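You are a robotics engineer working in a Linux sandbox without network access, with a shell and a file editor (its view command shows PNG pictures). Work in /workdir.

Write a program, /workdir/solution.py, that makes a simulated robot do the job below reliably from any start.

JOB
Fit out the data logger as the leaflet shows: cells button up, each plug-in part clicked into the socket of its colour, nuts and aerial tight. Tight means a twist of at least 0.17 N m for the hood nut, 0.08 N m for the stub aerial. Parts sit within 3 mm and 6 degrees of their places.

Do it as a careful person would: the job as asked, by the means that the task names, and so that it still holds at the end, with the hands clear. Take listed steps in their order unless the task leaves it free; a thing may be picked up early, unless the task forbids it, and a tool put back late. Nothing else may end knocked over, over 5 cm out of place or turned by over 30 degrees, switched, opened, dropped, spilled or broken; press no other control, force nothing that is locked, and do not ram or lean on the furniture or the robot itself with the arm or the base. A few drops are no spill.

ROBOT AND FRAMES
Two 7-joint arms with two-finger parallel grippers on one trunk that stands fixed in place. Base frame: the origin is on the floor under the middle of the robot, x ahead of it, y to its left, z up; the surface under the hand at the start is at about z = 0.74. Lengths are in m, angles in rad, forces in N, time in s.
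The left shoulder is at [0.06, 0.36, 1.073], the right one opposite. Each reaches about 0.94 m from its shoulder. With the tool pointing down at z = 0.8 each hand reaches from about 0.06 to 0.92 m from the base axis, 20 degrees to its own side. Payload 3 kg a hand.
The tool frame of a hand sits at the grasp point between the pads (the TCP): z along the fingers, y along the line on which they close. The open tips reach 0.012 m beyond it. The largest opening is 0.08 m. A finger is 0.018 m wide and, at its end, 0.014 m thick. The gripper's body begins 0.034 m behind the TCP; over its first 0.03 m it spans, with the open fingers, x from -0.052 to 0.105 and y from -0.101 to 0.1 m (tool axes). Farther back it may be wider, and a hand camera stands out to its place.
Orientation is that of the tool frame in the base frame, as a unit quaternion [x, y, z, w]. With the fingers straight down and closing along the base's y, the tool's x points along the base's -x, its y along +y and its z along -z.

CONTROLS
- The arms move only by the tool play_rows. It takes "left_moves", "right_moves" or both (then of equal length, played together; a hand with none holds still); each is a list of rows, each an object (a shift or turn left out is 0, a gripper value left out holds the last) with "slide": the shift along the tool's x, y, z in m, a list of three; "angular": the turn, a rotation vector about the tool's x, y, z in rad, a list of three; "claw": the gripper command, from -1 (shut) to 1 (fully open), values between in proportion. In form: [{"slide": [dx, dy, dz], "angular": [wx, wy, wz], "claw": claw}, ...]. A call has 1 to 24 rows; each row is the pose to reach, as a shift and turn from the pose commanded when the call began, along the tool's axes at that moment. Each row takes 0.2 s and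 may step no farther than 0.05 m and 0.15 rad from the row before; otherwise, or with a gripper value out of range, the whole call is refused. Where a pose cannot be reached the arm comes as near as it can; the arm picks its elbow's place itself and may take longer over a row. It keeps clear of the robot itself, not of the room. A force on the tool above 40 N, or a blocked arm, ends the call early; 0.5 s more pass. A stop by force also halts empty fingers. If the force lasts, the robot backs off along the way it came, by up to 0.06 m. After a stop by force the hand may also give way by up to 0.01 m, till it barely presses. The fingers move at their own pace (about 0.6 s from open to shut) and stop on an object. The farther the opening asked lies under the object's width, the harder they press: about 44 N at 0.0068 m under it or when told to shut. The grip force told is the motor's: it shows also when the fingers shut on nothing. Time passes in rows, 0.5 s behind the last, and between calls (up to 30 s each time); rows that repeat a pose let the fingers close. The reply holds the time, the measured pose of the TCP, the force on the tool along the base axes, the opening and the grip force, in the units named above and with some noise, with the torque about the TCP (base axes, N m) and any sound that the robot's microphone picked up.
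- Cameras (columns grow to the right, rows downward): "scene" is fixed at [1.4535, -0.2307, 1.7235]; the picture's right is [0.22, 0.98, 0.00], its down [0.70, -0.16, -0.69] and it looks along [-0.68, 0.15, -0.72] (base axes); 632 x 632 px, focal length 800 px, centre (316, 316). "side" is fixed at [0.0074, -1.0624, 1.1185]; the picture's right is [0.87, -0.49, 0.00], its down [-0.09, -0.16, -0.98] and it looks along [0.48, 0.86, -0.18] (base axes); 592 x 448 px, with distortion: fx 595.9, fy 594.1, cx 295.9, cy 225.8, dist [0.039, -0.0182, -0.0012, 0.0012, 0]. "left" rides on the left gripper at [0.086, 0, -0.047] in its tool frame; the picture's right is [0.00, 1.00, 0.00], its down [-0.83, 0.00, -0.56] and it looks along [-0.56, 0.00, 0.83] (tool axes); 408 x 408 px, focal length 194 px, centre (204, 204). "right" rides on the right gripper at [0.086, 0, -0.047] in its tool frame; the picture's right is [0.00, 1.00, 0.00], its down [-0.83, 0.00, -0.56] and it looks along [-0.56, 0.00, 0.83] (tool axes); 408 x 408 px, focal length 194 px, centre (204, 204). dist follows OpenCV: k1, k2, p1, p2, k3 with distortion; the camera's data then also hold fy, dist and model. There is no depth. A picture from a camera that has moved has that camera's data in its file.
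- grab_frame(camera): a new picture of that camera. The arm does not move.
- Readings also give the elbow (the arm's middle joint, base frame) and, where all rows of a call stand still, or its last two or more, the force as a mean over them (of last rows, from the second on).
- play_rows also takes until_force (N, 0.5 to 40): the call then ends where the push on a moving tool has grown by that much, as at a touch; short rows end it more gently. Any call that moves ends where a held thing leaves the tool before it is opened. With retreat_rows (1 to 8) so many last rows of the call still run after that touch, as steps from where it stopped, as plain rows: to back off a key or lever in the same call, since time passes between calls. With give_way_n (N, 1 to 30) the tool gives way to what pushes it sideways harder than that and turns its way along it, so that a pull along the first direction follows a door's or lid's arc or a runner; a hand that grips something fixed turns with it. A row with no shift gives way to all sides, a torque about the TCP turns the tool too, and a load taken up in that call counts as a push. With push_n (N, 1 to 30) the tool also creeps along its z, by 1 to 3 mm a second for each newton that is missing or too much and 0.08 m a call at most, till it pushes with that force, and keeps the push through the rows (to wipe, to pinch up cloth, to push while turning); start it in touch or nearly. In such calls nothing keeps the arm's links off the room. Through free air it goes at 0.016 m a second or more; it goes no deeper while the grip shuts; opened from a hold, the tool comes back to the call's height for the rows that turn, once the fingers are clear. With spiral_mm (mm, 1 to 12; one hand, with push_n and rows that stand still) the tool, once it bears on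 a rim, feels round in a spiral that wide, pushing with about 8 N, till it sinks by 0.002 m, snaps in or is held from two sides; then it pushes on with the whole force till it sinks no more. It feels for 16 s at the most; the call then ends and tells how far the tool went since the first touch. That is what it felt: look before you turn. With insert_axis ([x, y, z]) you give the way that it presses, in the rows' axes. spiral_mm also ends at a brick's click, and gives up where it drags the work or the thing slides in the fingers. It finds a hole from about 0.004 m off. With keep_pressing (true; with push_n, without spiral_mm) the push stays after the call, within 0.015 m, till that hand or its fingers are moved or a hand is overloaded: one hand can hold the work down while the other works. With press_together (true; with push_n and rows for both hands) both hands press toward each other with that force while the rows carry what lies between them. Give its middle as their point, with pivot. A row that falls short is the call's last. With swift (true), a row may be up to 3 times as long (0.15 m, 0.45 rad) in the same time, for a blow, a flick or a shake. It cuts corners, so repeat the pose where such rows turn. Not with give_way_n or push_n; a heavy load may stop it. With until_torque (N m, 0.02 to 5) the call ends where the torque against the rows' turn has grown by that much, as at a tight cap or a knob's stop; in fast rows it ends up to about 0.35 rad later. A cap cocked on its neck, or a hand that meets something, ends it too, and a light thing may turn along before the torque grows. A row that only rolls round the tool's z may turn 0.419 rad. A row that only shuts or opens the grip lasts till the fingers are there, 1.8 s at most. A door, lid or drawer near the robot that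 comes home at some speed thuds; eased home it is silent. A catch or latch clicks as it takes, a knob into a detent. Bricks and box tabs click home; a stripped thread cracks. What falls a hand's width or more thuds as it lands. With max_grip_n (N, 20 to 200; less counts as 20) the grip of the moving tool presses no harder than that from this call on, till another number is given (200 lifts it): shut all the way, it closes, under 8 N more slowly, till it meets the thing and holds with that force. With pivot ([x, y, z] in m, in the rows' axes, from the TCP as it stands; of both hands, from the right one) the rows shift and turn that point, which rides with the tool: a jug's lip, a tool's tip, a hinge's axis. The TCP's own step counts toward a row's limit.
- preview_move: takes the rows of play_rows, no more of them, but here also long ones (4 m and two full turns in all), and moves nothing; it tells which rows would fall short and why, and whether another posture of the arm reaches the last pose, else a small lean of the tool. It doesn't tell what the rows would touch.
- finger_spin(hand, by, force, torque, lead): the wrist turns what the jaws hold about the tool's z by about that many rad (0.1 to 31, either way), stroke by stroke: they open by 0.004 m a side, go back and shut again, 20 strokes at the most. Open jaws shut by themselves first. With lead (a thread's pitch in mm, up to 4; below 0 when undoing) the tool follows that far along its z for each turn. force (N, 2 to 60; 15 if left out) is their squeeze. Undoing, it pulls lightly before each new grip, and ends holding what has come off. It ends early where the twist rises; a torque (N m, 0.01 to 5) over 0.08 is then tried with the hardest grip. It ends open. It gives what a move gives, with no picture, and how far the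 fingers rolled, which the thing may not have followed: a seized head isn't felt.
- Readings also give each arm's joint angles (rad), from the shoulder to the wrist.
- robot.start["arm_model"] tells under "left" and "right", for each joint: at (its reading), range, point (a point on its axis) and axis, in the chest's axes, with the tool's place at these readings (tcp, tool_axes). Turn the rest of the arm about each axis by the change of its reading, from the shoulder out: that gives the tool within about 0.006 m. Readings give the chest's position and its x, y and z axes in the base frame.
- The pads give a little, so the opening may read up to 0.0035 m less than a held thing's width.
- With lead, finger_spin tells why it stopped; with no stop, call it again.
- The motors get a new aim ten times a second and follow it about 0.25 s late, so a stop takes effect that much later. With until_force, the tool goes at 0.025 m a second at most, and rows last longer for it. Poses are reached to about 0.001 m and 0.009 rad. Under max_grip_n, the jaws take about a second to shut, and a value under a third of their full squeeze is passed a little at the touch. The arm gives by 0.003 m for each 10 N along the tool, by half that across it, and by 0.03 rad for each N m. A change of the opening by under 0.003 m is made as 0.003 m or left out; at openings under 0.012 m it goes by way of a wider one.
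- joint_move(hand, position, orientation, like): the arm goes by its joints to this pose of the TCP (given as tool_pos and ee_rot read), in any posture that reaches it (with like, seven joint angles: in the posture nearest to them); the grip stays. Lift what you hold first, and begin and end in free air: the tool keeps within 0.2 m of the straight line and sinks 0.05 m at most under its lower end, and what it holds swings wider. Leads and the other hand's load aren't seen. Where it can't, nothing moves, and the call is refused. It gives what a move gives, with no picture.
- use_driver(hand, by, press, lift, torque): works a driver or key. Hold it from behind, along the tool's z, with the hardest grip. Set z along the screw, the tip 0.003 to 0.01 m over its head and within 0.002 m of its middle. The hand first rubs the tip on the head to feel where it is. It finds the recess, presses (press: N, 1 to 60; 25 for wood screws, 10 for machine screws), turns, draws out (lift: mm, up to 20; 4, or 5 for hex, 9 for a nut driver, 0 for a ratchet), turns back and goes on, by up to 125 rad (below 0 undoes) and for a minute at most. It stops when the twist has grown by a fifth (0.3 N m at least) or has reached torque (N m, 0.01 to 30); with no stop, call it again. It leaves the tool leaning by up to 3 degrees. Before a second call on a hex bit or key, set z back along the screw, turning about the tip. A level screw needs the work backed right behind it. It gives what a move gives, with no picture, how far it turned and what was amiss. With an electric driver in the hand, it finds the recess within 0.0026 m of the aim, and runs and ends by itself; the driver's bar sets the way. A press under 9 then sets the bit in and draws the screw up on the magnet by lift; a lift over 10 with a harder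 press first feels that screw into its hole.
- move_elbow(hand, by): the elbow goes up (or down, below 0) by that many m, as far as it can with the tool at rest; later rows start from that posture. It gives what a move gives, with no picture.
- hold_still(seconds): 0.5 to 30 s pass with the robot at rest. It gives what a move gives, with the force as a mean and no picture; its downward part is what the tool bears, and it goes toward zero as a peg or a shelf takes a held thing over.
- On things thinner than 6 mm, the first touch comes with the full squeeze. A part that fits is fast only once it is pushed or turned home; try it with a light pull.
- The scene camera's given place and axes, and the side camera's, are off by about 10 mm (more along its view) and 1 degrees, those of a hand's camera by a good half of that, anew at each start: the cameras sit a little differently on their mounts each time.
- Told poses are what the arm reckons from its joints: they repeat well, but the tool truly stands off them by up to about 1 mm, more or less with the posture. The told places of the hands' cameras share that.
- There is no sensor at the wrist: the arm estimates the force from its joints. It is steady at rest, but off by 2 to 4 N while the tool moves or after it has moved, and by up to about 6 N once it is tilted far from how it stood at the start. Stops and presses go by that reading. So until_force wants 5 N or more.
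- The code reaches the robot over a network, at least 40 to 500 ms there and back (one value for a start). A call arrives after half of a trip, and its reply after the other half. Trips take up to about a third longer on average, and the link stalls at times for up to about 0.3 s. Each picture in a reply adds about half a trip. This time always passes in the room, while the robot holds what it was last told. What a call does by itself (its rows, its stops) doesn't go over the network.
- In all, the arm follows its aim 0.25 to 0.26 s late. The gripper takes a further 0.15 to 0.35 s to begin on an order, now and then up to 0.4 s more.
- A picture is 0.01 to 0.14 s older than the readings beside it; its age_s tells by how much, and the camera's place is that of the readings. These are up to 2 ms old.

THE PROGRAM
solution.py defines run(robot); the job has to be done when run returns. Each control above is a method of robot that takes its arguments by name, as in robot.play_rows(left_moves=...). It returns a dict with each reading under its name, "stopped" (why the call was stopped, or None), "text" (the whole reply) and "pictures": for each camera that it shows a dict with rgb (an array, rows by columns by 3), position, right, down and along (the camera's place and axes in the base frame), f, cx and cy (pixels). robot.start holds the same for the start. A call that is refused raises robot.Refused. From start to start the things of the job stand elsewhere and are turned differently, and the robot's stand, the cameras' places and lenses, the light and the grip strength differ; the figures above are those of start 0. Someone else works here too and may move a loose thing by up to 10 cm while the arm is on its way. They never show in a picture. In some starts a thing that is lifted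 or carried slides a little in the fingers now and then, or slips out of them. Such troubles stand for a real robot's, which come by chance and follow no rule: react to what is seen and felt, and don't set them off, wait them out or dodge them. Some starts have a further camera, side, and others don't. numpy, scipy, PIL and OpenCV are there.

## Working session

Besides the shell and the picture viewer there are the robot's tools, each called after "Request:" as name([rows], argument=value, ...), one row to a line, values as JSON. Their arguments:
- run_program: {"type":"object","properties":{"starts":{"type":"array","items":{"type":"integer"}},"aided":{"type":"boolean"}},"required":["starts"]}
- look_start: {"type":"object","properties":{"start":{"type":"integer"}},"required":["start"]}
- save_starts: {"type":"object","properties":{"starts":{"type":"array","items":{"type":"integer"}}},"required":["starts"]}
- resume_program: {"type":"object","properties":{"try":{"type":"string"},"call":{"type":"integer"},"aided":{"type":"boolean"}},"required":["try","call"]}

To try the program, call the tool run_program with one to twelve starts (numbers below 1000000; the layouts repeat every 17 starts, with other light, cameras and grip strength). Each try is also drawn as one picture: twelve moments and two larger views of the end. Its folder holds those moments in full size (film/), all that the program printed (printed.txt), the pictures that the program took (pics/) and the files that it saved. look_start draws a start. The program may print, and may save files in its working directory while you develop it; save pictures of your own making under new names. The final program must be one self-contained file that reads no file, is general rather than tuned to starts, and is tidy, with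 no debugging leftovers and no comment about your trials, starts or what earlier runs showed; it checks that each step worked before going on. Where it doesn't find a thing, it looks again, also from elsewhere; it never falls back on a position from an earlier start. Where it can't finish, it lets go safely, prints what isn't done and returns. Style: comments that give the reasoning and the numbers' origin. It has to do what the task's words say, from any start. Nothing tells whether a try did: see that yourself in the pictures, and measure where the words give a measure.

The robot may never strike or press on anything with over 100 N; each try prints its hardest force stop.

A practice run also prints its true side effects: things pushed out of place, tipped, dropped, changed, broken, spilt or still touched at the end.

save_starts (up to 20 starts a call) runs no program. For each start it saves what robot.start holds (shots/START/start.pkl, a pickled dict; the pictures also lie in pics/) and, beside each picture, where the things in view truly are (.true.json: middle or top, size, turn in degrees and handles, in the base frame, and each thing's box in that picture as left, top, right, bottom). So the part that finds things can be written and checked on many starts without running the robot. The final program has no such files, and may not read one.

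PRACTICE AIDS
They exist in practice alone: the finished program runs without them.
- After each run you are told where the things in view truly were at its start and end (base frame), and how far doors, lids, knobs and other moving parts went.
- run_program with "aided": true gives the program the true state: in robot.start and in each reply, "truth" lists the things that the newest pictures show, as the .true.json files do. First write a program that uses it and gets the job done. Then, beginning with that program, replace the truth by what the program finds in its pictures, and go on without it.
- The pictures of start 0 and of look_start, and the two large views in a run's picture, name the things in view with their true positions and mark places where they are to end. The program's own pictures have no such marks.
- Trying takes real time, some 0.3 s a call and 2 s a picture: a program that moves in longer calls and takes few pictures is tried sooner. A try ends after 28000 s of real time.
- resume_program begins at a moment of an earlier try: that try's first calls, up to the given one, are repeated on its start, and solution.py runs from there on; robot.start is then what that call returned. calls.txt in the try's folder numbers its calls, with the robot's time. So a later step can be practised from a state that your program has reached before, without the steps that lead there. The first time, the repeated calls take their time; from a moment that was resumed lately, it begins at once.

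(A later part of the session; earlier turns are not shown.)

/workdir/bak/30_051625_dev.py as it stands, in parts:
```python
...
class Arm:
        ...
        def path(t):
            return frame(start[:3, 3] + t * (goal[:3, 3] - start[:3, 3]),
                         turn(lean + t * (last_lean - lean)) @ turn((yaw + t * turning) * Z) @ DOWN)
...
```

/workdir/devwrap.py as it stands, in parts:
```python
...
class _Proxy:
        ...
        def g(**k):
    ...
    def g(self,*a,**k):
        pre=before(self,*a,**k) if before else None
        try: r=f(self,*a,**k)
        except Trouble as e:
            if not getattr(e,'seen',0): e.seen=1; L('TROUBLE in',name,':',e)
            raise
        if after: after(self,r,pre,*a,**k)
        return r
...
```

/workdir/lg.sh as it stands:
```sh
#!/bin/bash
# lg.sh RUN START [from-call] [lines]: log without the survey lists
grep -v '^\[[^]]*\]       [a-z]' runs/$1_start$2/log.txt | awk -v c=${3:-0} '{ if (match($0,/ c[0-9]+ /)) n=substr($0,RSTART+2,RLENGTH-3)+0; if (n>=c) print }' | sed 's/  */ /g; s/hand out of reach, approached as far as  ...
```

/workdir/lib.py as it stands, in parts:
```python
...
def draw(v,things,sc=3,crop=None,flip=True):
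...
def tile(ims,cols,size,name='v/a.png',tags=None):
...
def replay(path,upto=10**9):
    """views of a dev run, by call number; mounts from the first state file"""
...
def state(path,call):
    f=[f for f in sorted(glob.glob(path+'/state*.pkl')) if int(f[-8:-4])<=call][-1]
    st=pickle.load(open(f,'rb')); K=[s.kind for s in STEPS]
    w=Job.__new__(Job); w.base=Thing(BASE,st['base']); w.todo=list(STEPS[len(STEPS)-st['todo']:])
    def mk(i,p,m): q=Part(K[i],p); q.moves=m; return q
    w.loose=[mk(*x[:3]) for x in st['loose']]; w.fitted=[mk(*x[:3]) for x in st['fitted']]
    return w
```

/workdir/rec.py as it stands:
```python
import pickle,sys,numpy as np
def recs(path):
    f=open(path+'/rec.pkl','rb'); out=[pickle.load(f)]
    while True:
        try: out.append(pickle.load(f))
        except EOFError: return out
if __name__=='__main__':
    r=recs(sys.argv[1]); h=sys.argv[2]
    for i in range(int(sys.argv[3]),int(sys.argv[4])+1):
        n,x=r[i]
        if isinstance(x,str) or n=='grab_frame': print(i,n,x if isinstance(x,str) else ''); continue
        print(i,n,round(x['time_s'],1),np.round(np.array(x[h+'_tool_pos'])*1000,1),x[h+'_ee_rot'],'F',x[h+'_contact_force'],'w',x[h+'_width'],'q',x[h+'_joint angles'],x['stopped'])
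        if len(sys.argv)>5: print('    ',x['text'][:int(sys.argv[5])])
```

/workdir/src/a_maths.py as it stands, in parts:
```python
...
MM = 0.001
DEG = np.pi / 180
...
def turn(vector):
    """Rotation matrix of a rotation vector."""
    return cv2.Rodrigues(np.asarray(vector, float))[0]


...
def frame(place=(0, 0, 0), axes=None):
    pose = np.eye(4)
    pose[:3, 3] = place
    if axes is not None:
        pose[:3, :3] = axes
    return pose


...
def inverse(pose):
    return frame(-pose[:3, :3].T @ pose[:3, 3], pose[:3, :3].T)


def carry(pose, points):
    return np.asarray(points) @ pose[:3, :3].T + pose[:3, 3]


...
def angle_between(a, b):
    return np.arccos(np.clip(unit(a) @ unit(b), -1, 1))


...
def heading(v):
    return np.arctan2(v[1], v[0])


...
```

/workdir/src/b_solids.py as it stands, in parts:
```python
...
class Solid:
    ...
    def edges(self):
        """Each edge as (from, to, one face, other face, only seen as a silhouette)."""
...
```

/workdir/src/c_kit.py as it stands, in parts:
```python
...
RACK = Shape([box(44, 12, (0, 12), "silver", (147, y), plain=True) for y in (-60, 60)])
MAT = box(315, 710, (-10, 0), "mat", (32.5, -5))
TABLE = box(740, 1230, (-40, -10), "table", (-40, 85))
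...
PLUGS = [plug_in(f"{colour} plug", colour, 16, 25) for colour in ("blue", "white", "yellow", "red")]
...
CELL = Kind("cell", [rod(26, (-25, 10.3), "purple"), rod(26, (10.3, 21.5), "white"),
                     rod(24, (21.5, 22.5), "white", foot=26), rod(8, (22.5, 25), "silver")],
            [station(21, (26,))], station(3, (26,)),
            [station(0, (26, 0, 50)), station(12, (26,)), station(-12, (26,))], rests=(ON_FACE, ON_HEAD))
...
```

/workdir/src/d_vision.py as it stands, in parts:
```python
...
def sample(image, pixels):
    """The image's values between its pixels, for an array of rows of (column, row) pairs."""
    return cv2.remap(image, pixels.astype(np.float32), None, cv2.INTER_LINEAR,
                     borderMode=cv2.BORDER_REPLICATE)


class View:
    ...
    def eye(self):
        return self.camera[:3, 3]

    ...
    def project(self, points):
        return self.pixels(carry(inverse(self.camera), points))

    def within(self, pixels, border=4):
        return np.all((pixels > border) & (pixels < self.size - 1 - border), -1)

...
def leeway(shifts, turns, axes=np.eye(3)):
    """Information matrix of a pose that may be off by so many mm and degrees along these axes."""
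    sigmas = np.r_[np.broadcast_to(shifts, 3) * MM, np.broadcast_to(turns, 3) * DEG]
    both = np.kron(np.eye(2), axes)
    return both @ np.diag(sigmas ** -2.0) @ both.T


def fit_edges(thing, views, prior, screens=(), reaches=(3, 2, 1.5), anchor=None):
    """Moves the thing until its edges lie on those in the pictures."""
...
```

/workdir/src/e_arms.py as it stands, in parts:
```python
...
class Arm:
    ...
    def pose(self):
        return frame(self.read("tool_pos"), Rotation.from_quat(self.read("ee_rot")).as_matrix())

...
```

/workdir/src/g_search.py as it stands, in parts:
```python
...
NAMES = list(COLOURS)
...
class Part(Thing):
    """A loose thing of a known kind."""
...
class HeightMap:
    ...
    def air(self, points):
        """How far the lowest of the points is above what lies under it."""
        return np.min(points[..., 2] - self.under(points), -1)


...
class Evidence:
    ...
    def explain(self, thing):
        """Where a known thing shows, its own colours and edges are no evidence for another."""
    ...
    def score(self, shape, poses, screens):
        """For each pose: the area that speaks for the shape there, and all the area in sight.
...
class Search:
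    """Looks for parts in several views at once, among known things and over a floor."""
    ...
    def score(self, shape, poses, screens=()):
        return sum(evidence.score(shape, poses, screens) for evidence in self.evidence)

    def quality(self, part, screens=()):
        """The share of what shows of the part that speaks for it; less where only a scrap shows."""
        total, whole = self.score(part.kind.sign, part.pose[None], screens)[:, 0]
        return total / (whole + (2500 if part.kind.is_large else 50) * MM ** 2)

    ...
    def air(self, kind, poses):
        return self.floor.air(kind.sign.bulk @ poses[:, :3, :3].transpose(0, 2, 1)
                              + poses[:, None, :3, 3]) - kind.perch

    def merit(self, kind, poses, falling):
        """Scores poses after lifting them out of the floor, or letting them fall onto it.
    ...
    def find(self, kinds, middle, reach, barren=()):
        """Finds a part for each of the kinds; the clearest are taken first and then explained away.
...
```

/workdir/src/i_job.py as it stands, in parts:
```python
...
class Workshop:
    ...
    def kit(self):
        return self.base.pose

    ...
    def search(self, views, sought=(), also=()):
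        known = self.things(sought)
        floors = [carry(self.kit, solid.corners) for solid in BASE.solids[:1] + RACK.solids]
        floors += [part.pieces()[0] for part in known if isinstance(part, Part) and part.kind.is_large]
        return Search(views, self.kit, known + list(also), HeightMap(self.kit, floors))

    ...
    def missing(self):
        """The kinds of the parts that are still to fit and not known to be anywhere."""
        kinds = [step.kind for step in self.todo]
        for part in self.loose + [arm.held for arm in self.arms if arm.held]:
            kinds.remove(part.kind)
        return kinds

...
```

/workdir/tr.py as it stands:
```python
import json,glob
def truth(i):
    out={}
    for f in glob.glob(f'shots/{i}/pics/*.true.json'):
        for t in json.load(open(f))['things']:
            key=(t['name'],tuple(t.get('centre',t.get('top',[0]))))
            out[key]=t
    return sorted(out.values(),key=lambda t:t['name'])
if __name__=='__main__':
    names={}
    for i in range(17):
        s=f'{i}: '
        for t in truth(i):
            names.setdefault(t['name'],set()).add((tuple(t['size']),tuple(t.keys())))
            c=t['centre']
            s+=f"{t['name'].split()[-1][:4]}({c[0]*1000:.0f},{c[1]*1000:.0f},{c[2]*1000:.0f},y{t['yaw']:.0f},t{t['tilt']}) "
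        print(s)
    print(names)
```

View /workdir/v/a.png

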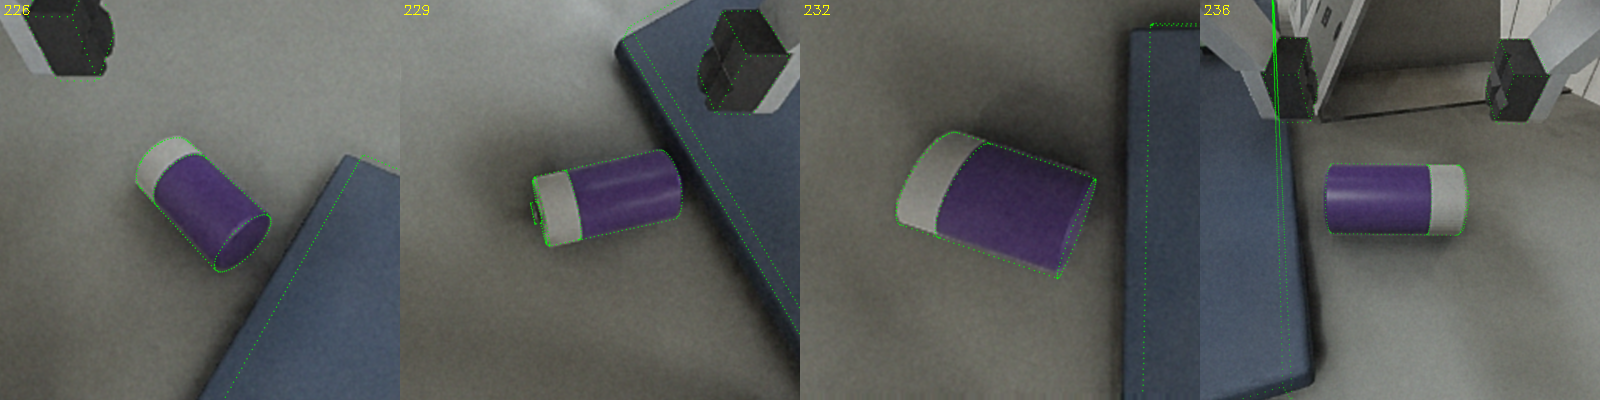

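```bash
cd /workdir; cat > /tmp/a.py <<'E'
import sys,os; sys.path.insert(0,'/workdir')
from lib import *
# orthophoto strips across each mat edge, using only views that look at the edge from the mat's side (top edge = silhouette)
for run in ('015_start0','015_start9','015_start13'):
    rig,vs=replay('runs/'+run,330); kit=rig.kit; print(run,kit[:3,3]*1000,heading(kit[:,0])/DEG)
    for name,axis,val,rng in (('xmax',0,190,(-340,-240)),('xmin',0,-125,(-340,300)),('ymin',1,-360,(-100,170)),('ymax',1,350,(-110,-60))):
        res=[]
        for v in vs.values():
            for t in np.linspace(*rng,8):
                s=np.arange(-12,12.01,0.25); P=np.zeros((len(s),3)); P[:,axis]=val+s; P[:,1-axis]=t
                P=carry(kit,P*MM); px=v.project(P); eye=carry(inverse(kit),v.eye)
                if not v.within(px,20).all() or px[:,1].max()>240 or np.linalg.norm(P[0]-v.eye)>0.26: continue
                if (eye[axis]*1000-val)*np.sign(val)>-15: continue
                pr=sample(v.rgb,px[None])[0]; b=np.log(pr[:,2]+8)-np.log(pr[:,0]+8); g=np.gradient(b)*-np.sign(val)
                if g.max()>0.02: res.append(val+s[g.argmax()])
        print('  ',name,len(res),np.percentile(res,[25,50,75]) if res else None)
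E
python /tmp/a.py; cat > /tmp/b.py <<'E'
import sys,os,json; sys.path.insert(0,'/workdir')
from lib import *
import tr
pts=[]
for i in range(17):
    T=tr.truth(i); b=[t for t in T if t['name']=='circuit board'][0]['centre']; kit=np.array(b[:2])-(0.147,0)
    P=np.array([np.array(t['centre'][:2])-kit for t in T if t['name'] not in('circuit board','logger hood')])*1000
    h=[t for t in T if t['name']=='logger hood'][0]
    print(i,kit*1000,'x',P[:,0].min().round(),P[:,0].max().round(),'y',P[:,1].min().round(),P[:,1].max().round(),'hood',(np.array(h['centre'][:2])-kit)*1000,h['yaw'],h['tilt'])
E
python /tmp/b.py
```

```text
015_start0 [610.69  89.49 750.24] -0.3828500291890074
   xmax 76 [195.75 196.25 196.5 ]
   xmin 10 [-123.44 -123.25 -122.81]
   ymin 23 [-359.  -357.5 -356.5]
   ymax 0 None
015_start9 [610.72  39.89 750.03] 0.2146554790561472
   xmax 56 [192.  192.  192.5]
   xmin 4 [-123.81 -123.75 -123.44]
   ymin 21 [-359.75 -359.   -358.75]
   ymax 1 [358.25 358.25 358.25]
015_start13 [659.79 -10.08 750.54] -0.2648500271745206
   xmax 59 [194.5  195.   195.25]
   xmin 4 [-123.62 -123.38 -123.12]
   ymin 11 [-358.25 -358.   -357.38]
   ymax 4 [357.5  357.88 358.31]
0 [610.  90.] x -188.0 232.0 y -356.0 -148.0 hood [ 35. 265.] 0.0 0
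1 [610.  90.] x -145.0 238.0 y -408.0 160.0 hood [ 35. 265.] 0.0 0
2 [660.  90.] x -198.0 226.0 y -426.0 -165.0 hood [ 40. 237.] 5.0 0
3 [610. -10.] x -198.0 249.0 y -355.0 -148.0 hood [ 35. 265.] 0.0 0
4 [610.  90.] x -142.0 192.0 y -384.0 -164.0 hood [ 95. 308.] -2.0 4
5 [610.  90.] x -221.0 245.0 y -375.0 -129.0 hood [ 51. 268.] -6.0 0
6 [660. -10.] x -208.0 229.0 y -393.0 -143.0 hood [ 35. 265.] 0.0 0
7 [610. -60.] x -149.0 165.0 y -398.0 -150.0 hood [ 35. 265.] 0.0 0
8 [610. -10.] x -222.0 210.0 y -411.0 -167.0 hood [ 35. 265.] 0.0 0
9 [610.  40.] x -202.0 210.0 y -425.0 -165.0 hood [ 29. 325.] -179.0 0
10 [660.  90.] x -142.0 214.0 y -402.0 -139.0 hood [ 25. 232.] 175.0 0
11 [610.  90.] x -209.0 236.0 y -374.0 -129.0 hood [ 64. 299.] -3.0 0
12 [710.  40.] x -243.0 170.0 y -426.0 -157.0 hood [ 35. 265.] 0.0 0
13 [660. -10.] x -221.0 220.0 y -425.0 -163.0 hood [ 35. 265.] 0.0 0
14 [710.  40.] x -172.0 230.0 y -375.0 -131.0 hood [ 35. 265.] 0.0 0
15 [660.  90.] x -267.0 237.0 y -425.0 -143.0 hood [ 35. 265.] 0.0 0
16 [610. -10.] x -193.0 222.0 y -377.0 139.0 hood [ 35. 265.] 0.0 0
```

```bash
cd /workdir; sed -i 's/^MAT = box(315, 710, (-10, 0), "mat", (32.5, -5))/MAT = box(320, 720, (-10, 0), "mat", (35, 0))/' src/c_kit.py; head -30 runs/015_start0/log.txt | cut -c1-150; cat > /tmp/a.py <<'E'
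import sys,os; sys.path.insert(0,'/workdir')
from lib import *
rig,vs=replay('runs/015_start0',109)
P=np.array([0.472,-0.103,0.749])
ks=[k for k,v in vs.items() if v.within(v.project(P),10) and np.linalg.norm(v.eye-P)<0.33]; print(ks,list(vs))
tile([draw(vs[k],[],sc=6,crop=(P,0.04)) for k in ks],7,220,tags=ks)
E
python /tmp/a.py
```

```text
[  18.3 c14 p5]   calibrate left 4 [ -8.5   5.4   6.1 -11.4   1.1  -2.2] [610.2  90.3 750. ]
[  37.9 c27 p9]   calibrate right 4 [-7.3  4.8 -2.3  2.2  4.3 -5.6] [610.7  89.5 750.2]
[ 182.3 c109 p35]   survey missing []
[ 182.3 c109 p35]       circuit board [759.1  90.1 760.5] tilt 0 q 0.47
[ 182.3 c109 p35]       hood [644.7 355.6 750.3] tilt 0 q 0.45
[ 182.3 c109 p35]       cell [637.7 -75.4 774.5] tilt 0 q 0.45
[ 182.3 c109 p35]       cell [760.4 -58.2 774.1] tilt 0 q 0.45
[ 182.3 c109 p35]       cell [ 842.3 -222.   752.7] tilt 90 q 0.37
[ 182.3 c109 p35]       desiccant canister [ 717.8 -266.8  768.3] tilt 0 q 0.46
[ 182.3 c109 p35]       yellow plug [564.5 -91.2 755.5] tilt 90 q 0.41
[ 182.3 c109 p35]       blue plug [ 519.1 -137.6  755.6] tilt 90 q 0.36
[ 182.3 c109 p35]       red plug [ 503.4 -233.2  756.7] tilt 90 q 0.42
[ 182.3 c109 p35]       fuse [ 422.9 -151.8  745.2] tilt 90 q 0.44
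[ 182.3 c109 p35]       aerial [ 705.4 -191.5  783. ] tilt 0 q 0.38
[ 182.3 c109 p35]       nut [ 661.2 -165.3  759.7] tilt 0 q 0.44
[ 182.3 c109 p35]       nut [ 629.4 -123.7  759.3] tilt 0 q 0.43
[ 182.3 c109 p35]       memory module [ 589.1 -265.   755.9] tilt 90 q 0.44
[ 182.3 c109 p35]       radio module [ 641.7 -253.3  756.2] tilt 90 q 0.36
[ 182.3 c109 p35]       white plug [ 291.2 -408.5  764.1] tilt 62 q 0.21
[ 182.3 c109 p35]       cell [ 819.6 -240.4  766.2] tilt 0 q 0.32
[ 182.3 c109 p35] STEP cell 1 cpu 44
[ 202.4 c118 p38]   inspect 3 cell [636.5 -75.  775.1] q 0.48 ERR [ 0.5 -0.   0.1] tilt 0/0 moved 1.4
[ 202.4 c118 p38]   pick cell left fit cost 0.2/0.0 yaw -67 lean 0 w 26/35 at [636.5 -75.  796.1]
[ 216.8 c125 p39]    track cell moved [-0.2  0.4 -0.  -0.  -0.   0.8] q 0.55  ERR [0.3 0.4 0.1] tilt 0/0
[ 223.8 c129 p39]   picked w 0.0251
[ 230.7 c134 p40]    track cell moved [ 0.2 -0.2  0.1  0.4 -0.1  0. ] q 0.55  ERR [0.2 0.  0.4] tilt 1/1
[ 230.7 c134 p40]    track cell moved [ 0.3 -0.2  0.1  0.4 -0.1  0. ] q 0.55  ERR [0.1 0.1 0.4] tilt 1/1
[ 237.3 c137 p40]    call play_rows {'push_n': 28} -> None [] [648.5 169.4 804.9] F [-5.9, 0.1, 26.2] w 0.0251
[ 237.3 c137 p40]   press: before [ 0.5 -0.3 -0.1] after [ 2.3 -1.4 -0.2]
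[ 241.3 c141 p41]    track cell moved [ 0.7 -0.3  0.4 -0.4  0.4  0.1] q 0.52  ERR [-0.3  0.6  0.4] tilt 1/0
[44, 59, 75, 90, 93, 96] [2, 5, 8, 11, 14, 18, 21, 24, 27, 31, 34, 37, 40, 44, 47, 50, 53, 56, 59, 62, 65, 68, 71, 75, 78, 81, 84, 87, 90, 93, 96, 99, 103, 106, 109]
```

View /workdir/v/a.png

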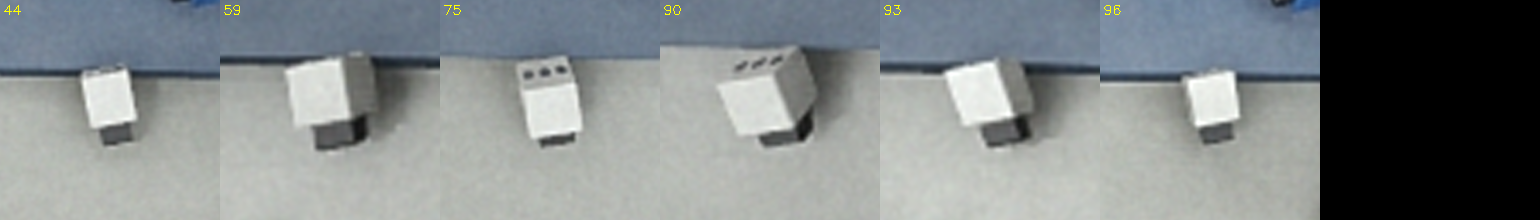

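```bash
cd /workdir; cat > /tmp/a.py <<'E'
import sys,os; sys.path.insert(0,'/workdir')
from lib import *
rig,vs=replay('runs/015_start0',109)
w=state('runs/015_start0',109); w.loose=[]; w.arms=rig.arms; w.lost=[]
views=[v for k,v in vs.items() if 2<k<=59]
s=w.search(views)
_a=Search.around
def around(self,kind,place):
    p=_a(self,kind,place)
    if kind in (PLUGS[1],CELL): print(kind.name,place*1000,'->',p[:3,3]*1000,round(angle_between(p[:3,2],Z)/DEG),'merit',round(self.merit(kind,p[None],False)[0]*1e6),'q',round(self.quality(Part(kind,p)),2))
    return p
Search.around=around
t=time.time(); f=s.find(w.missing(),carry(w.kit,(-0.03,-0.04,0)),(0.32,0.47)); print(time.time()-t)
print([(p.name,round(p.quality,2)) for p in f])
p=s.around(PLUGS[1],np.array([0.472,-0.103,0.749]))
E
python /tmp/a.py
```

```text
cell [ 824.43 -216.31  748.24] -> [ 841.42 -220.95  753.3 ] 90 merit 3909 q 0.37
cell [ 818.43 -240.31  748.24] -> [ 841.93 -221.21  753.45] 90 merit 3805 q 0.36
cell [752.43 -57.31 758.51] -> [758.98 -57.97 775.51] 0 merit 5963 q 0.46
cell [632.43 -78.31 758.51] -> [636.73 -75.5  776.03] 2 merit 5908 q 0.45
white plug [ 653.43 -252.31  758.51] -> [ 639.97 -259.3   757.15] 82 merit 685 q 0.25
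white plug [500.43  68.69 758.51] -> [499.02  68.24 760.75] 69 merit -71 q -0.01
white plug [500.43  44.69 758.51] -> [498.73  45.74 764.27] 171 merit -216 q -0.04
white plug [500.43 122.69 758.51] -> [498.51 124.88 764.85] 167 merit -137 q -0.03
white plug [ 638.43 -249.31  772.51] -> [ 639.39 -258.99  757.29] 84 merit 682 q 0.25
white plug [ 260.43 -381.31  762.24] -> [ 249.83 -387.61  759.67] 121 merit 33 q 0.13
white plug [ 293.43 -399.31  762.24] -> [ 293.02 -409.55  764.15] 62 merit 32 q 0.21
white plug [476.43 -96.31 762.24] -> [ 471.08 -104.08  753.32] 33 merit 283 q 0.12
white plug [ 629.43 -258.31  756.51] -> [ 639.73 -259.28  757.35] 81 merit 685 q 0.26
white plug [812.43 236.69 746.24] -> [811.44 239.35 752.94] 116 merit -10 q -0.01
white plug [644.43 -48.31 756.51] -> [631.74 -28.65 768.45] 92 merit -90 q -0.04
white plug [662.43  65.69 764.34] -> [666.42  71.73 772.8 ] 123 merit -21 q -0.01
29.835180521011353
[('circuit board', np.float64(0.47)), ('hood', np.float64(0.45)), ('cell', np.float64(0.46)), ('cell', np.float64(0.45)), ('cell', np.float64(0.37)), ('desiccant canister', np.float64(0.46)), ('yellow plug', np.float64(0.41)), ('blue plug', np.float64(0.36)), ('red plug', np.float64(0.42)), ('fuse', np.float64(0.44)), ('aerial', np.float64(0.38)), ('nut', np.float64(0.44)), ('nut', np.float64(0.42)), ('memory module', np.float64(0.44)), ('radio module', np.float64(0.36)), ('white plug', np.float64(0.21))]
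white plug [ 472. -103.  749.] -> [ 477.75 -107.25  749.5 ] 93 merit 270 q 0.09
```

```bash
cd /workdir; grep -h "inspect 3 \(white\|radio\)" runs/01[45]*/log.txt | sed 's/  */ /g' | cut -d' ' -f4- | cut -c1-120; cat > /tmp/a.py <<'E'
import sys,os; sys.path.insert(0,'/workdir')
from lib import *
rig,vs=replay('runs/015_start0',109)
w=state('runs/015_start0',109); w.loose=[p for p in w.loose if p.kind is not PLUGS[1]]; w.arms=rig.arms; w.lost=[]
views=[v for k,v in vs.items() if 2<k<=59]
s=w.search(views)
for e,t in itertools.product(s.evidence,s.known): e.explain(t)
K=PLUGS[1]
p=Part(K,frame((0.472,-0.103,0.749),turn(10*DEG*Z)@turn(59*DEG*Y)@turn(90*DEG*Z)))
print('true',s.quality(p),s.score(K.sign,p.pose[None])*1e6,s.air(K,p.pose[None]))
fit_edges(p,views,leeway(3,10),s.known,(2,1.5)); print(p.place,angle_between(p.pose[:3,2],Z)/DEG,s.quality(p),s.air(K,p.pose[None]))
ims=[]
for e in s.evidence:
    v=e.view
    if v.within(v.project(p.place),10):
        sc=e.score(K.sign,p.pose[None],())[:,0]*1e6; print(v.call,sc,np.linalg.norm(v.eye-p.place))
        if sc[1]>100:
            ims.append(draw(v,[p],sc=6,crop=(p.place,0.03)))
            raw=v.raw; v.raw=np.uint8(np.dstack([e.colours[...,NAMES.index('white')],e.edges[...,0]+e.edges[...,2],e.colours[...,NAMES.index('black')]])*127+127); ims.append(draw(v,[],sc=6,crop=(p.place,0.03))); v.raw=raw
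tile(ims,6,250)
E
python /tmp/a.py
```

```text
p119] inspect 3 radio module [ 642.3 -252.6 755.5] q 0.46 ERR [ 0.3 -0.6 -0.5] tilt 90/90 moved 1.2
p112] inspect 3 white plug [ 634.8 -178. 756.2] q 0.50 ERR [-0.2 0. 0.2] tilt 90/90 moved 0.1
inspect 3 radio module [ 699.7 -324.9 755.5] q 0.49 ERR [-0.3 0.1 -0.5] tilt 90/90 moved 1.4
p95] inspect 3 white plug [633.9 -86.1 755.7] q 0.49 ERR [-0.1 -0.1 -0.3] tilt 90/90 moved 0.5
p100] inspect 3 white plug [469.9 59.6 745.9] q 0.41 ERR [-0.1 -0.4 -0.1] tilt 90/90 moved 0.5
inspect 3 radio module [ 692.1 -117.9 755.4] q 0.40 ERR [ 0.1 0.1 -0.6] tilt 90/90 moved 0.3
p92] inspect 3 white plug [ 578.5 -181.4 755.7] q 0.49 ERR [-0.5 -0.4 -0.3] tilt 90/90 moved 1.0
inspect 3 radio module [ 710. -101. 755.2] q 0.46 ERR [-1. -0. -0.8] tilt 90/90 moved 0.4
inspect 3 radio module [417.7 58.2 745.1] q 0.19 ERR [-0.3 0.2 -0.9] tilt 90/90 moved 2.9
inspect 3 radio module [417.4 58.1 745.3] q 0.21 ERR [-0.6 0.1 -0.7] tilt 90/90 moved 0.5
p75] inspect 3 white plug [ 501.1 -147.4 755.4] q 0.52 ERR [ 1.1 -0.4 -0.6] tilt 90/90 moved 0.8
p104] inspect 3 radio module [ 669.6 -148.6 754.9] q 0.50 ERR [ 0.6 -0.6 -1.1] tilt 90/90 moved 0.6
true 0.1252115828294753 [[ 399.68]
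 [3142.02]] [-0.]
[ 0.47 -0.1   0.75] 59.652536750143625 0.17821403535822716 [-0.]
5 [ 44.83 392.38] 0.35731427420221334
8 [ 45.86 484.31] 0.3329325193978889
24 [-11.97 464.47] 0.3471512193477172
40 [144.87 502.18] 0.3553776367370535
44 [204.22 646.64] 0.2434110190499464
59 [133.44 609.36] 0.30074909739006667
```

View /workdir/v/a.png

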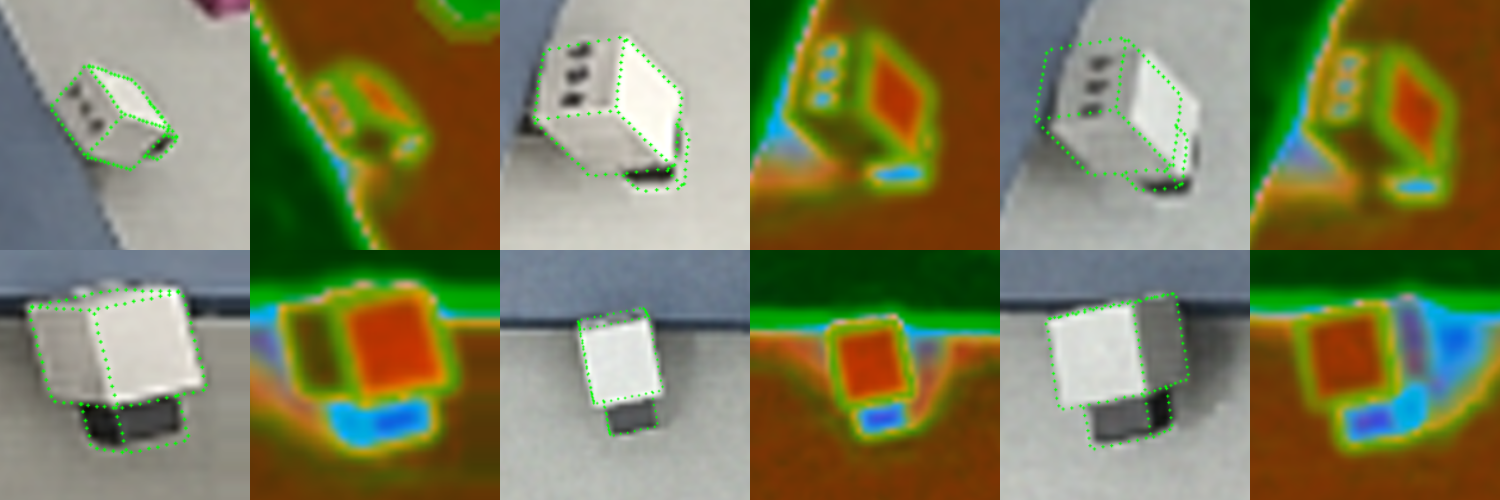

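```bash
cd /workdir; W=250 ./lg.sh 015 2 699 12; echo ...; W=300 ./lg.sh 015 2 795 24; echo ...;  W=330 ./lg.sh 015 2 941 30
```

```text
[1373.7 c710 p137] inspect 3 memory module [ 519.5 -237.3 749.5] q 0.31 ERR [0.5 0.7 3.5] tilt 103/90 moved 3.7
[1387.3 c719 p140] inspect 3 fuse [ 461.5 -196.5 745.9] q 0.56 ERR [-0.5 -0.5 -0.1] tilt 90/90 moved 0.5
[1387.3 c719 p140] pick fuse right move cost 0.4/0.3 yaw 91 lean 0 w 13/22 at [ 461.4 -192.3 753.3]
[1393.4 c723 p141] track fuse moved [-0.1 -0.2 -0. -0. -0. -0. ] q 0.36 ERR [-0.6 -0.7 -0.1] tilt 90/90
[1401.2 c727 p141] picked w 0.0121
[1405.5 c730 p142] track fuse moved [-2.1 0. 0.5 0. 3.4 -0. ] q 0.28 ERR [ 0.7 0.8 -0.9] tilt 94/90
[1405.5 c730 p142] track fuse moved [-2.6 0. 1. 0. 0.1 -0. ] q 0.29 ERR [ 1. 1.1 -1.4] tilt 90/90
[1411.8 c734 p142] parked fuse [470.5 60.9 744.9] q 0.29 ERR [ -0.5 -0.1 -31.1] tilt 90/90
[1411.8 c734 p142] STEP memory module cpu 111
[1426.1 c744 p145] inspect 3 memory module [ 519.1 -236.7 749. ] q 0.36 ERR [0.1 1.3 3. ] tilt 103/90 moved 0.9
[1426.1 c744 p145] TROUBLE in fetch : no hand can get at the memory module
[1426.1 c744 p145] survey missing []
...
[1516.5 c795 p157] handed over w 0.0111
[1529.0 c801 p158] track fuse moved [-1.3 -0. 1.1 -0. -1.8 0. ] q 0.56 ERR [ 0.3 -1.7 -0.6] tilt 2/1
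[1529.0 c801 p158] track fuse moved [-0.7 0. 0.8 0. 0. 0. ] q 0.47 ERR [ 0.3 -1.1 -0.3] tilt 0/1
[1533.3 c803 p158] call play_rows {'until_force': 8} -> stopped in row 2 (left hand): the force on the tool changed by as much as was asked; the commanded pose now lies on the row's line, as far along as the tool got [] [622.3 70.8 802.2] F [1.0, -0.8, -2.1] w 0.0111
[1540.8 c804 p158] call play_rows {'push_n': 28, 'spiral_mm': 4} -> stopped in row 8 (left hand): it sank and bears again, or is held from two sides; the commanded pose is now the measured one ['the left tool went since the first touch: [-0.0022, -0.0009, -0.0024]'] [620.3 69.8 799.8] F [1.6, -1.1, 
[1540.8 c804 p158] press: before [ 0.2 -0.9 5.8] after [-1.5 -1.9 3.4]
[1545.0 c808 p159] track fuse moved [-1.7 -0.8 8.2 -0. -1.5 -0. ] q 0.41 ERR [-0.6 0.1 4.3] tilt 1/2
[1545.0 c808 p159] TROUBLE in confirm : the fuse is not home
[1545.0 c808 p159] survey missing []
[1545.0 c808 p159] recovered []
[1545.0 c808 p159] STEP fuse cpu 117
[1561.7 c820 p162] track fuse moved [ 0.1 -0.2 -4. 0.4 -0.5 -0. ] q 0.55 ERR [-0.5 -0. 0.3] tilt 2/2
[1561.7 c820 p162] inspect 3 fuse [620.5 70. 787.3] q 0.55 ERR [-0.5 -0. 0.3] tilt 2/2 moved 4.0
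[1561.7 c820 p162] pick fuse left fit cost 0.8/0.3 yaw -91 lean 0 w 12/21 at [620.1 69.9 799.7]
[1571.3 c826 p163] track fuse moved [-0.1 0.9 0.1 -0. 0. 0.3] q 0.47 ERR [-0.6 0.8 0.4] tilt 2/2
[1578.9 c830 p163] picked w 0.0113
[1584.7 c835 p164] track fuse moved [-1.1 0.1 -7.2 0.1 8.7 0. ] q 0.01 ERR [ 0.3 -1.1 7.5] tilt 9/2
[1588.9 c837 p164] call play_rows {'until_force': 8} -> stopped in row 2 (left hand): the force on the tool changed by as much as was asked; the commanded pose now lies on the row's line, as far along as the tool got [] [621.9 73.3 798.5] F [0.3, 0.2, -1.2] w 0.0112
[1595.2 c838 p164] call play_rows {'push_n': 28, 'spiral_mm': 4} -> stopped in row 8 (left hand): it sank and bears again, or is held from two sides; the commanded pose is now the measured one ['the left tool went since the first touch: [-0.0018, 0.0009, -0.0007]', 'heard: snap'] [620.6 74.1 798. ] 
[1595.2 c838 p164] press: before [-0.2 0.8 9.5] after [-1.5 1.5 9. ]
[1599.2 c842 p165] track fuse moved [-1.9 0.6 0.4 -0.1 -0.6 0.2] q 0.28 ERR [-0.7 -0.6 -1.5] tilt 1/9
[1599.2 c842 p165] FITTED fuse click
[1599.2 c842 p165] STEP hood cpu 119
[1615.7 c852 p168] inspect 3 hood [700.4 327.5 750.9] q 0.49 ERR [0.3 0.5 0.1] tilt 0/0 moved 0.6
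...
[1953.0 c951 p187] inspect 3 nut [ 697.2 -214.5 759.9] q 0.55 ERR [ 0.2 0.5 -0.2] tilt 0/0 moved 0.1
[1953.0 c951 p187] pick nut right fit cost 0.1/0.0 yaw 50 lean 0 w 24/33 at [ 697.2 -214.5 769.9]
[1960.5 c955 p188] track nut moved [ 0.1 -0.2 0.2 -0. 0. 0.1] q 0.58 ERR [0.2 0.3 0. ] tilt 0/0
[1968.1 c959 p188] picked w 0.024
[1974.4 c964 p189] track nut moved [ 0. -0. -0. 0. -0.6 0. ] q 0.57 ERR [-0. 0.2 -0.1] tilt 1/1
[1974.4 c964 p189] track nut moved [ 0.2 -0. -0.1 0. -0.1 0. ] q 0.57 ERR [-0.1 0.1 0. ] tilt 1/1
[1978.6 c966 p189] call play_rows {'until_force': 8} -> stopped in row 2 (right hand): the force on the tool changed by as much as was asked; the commanded pose now lies on the row's line, as far along as the tool got [] [659.8 -21. 849.7] F [-1.0, 1.9, 0.2] w 0.024
[1978.6 c966 p189] press: before [-0. -0.2 6.2] after [-0. -0.2 6.2]
[2042.3 c967 p189] call finger_spin {'hand': 'right', 'by': 31, 'force': 20, 'torque': 0.25, 'lead': 1.0} -> None ['fingers rolled: 18.151'] [659.9 -21.1 846.7] F [-0.1, 3.3, -1.1] w 0.0383
[2105.8 c968 p189] call finger_spin {'hand': 'right', 'by': 31, 'force': 20, 'torque': 0.25, 'lead': 1.0} -> None ['fingers rolled: 15.708'] [660. -21.6 843.7] F [-0.5, 1.6, 0.1] w 0.0383
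[2149.2 c969 p189] call finger_spin {'hand': 'right', 'by': 31, 'force': 20, 'torque': 0.25, 'lead': 1.0} -> the twist at the wrist rose to the torque asked for ['fingers rolled: 3.752'] [659.7 -21.6 843.5] F [-0.2, 3.2, -2.2] w 0.038
[2207.3 c970 p189] call finger_spin {'hand': 'right', 'by': 31, 'force': 20, 'torque': 0.25, 'lead': 1.0} -> the arm has no room for the strokes ['fingers rolled: 3.194'] [659. -22.1 844.4] F [2.9, 1.4, -2.5] w 0.0242
[2236.0 c971 p189] call finger_spin {'hand': 'right', 'by': 31, 'force': 20, 'torque': 0.25, 'lead': 1.0} -> the arm has no room for the strokes ['fingers rolled: 0.035'] [659. -22.1 844.3] F [2.6, 1.1, -2.4] w 0.0241
[2266.9 c972 p189] call finger_spin {'hand': 'right', 'by': 31, 'force': 20, 'torque': 0.25, 'lead': 1.0} -> the arm has no room for the strokes ['fingers rolled: 0.035'] [659. -22.1 844.3] F [1.8, 1.6, -2.5] w 0.0241
[2266.9 c972 p189] TROUBLE in tighten : the nut doesn't get tight
[2269.4 c974 p189] call play_rows {} -> None ['right : row 1 (row 1: joint 7 at its end (1 is at the shoulder); short by 0.048 m and 0.0 rad)'] [659. -22.1 844.3] F [1.8, 1.4, -2.5] w 0.0341
[2269.4 c974 p189] TROUBLE in travel : the right arm has no clear way
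[2269.4 c974 p189] TROUBLE in travel : the right arm has no clear way
[2269.4 c974 p189] TROUBLE in travel : the right arm has no clear way
[2269.4 c974 p189] TROUBLE in travel : the right arm has no clear way
[2269.4 c974 p189] TROUBLE in travel : the right arm has no clear way
[2269.4 c974 p189] TROUBLE in travel : the right arm has no clear way
[2269.4 c974 p189] TROUBLE in travel : the right arm has no clear way
[2269.4 c974 p189] TROUBLE in travel : the right arm has no clear way
[2269.4 c974 p189] TROUBLE in travel : the right arm has no clear way
[2269.4 c974 p189] TROUBLE in travel : the right arm has no clear way
[2269.4 c974 p189] TROUBLE in travel : the right arm has no clear way
[2269.4 c974 p189] TROUBLE in travel : the right arm has no clear way
[2269.4 c974 p189] TROUBLE in travel : the right arm has no clear way
[2269.4 c974 p189] TROUBLE in travel : the right arm has no clear way
```

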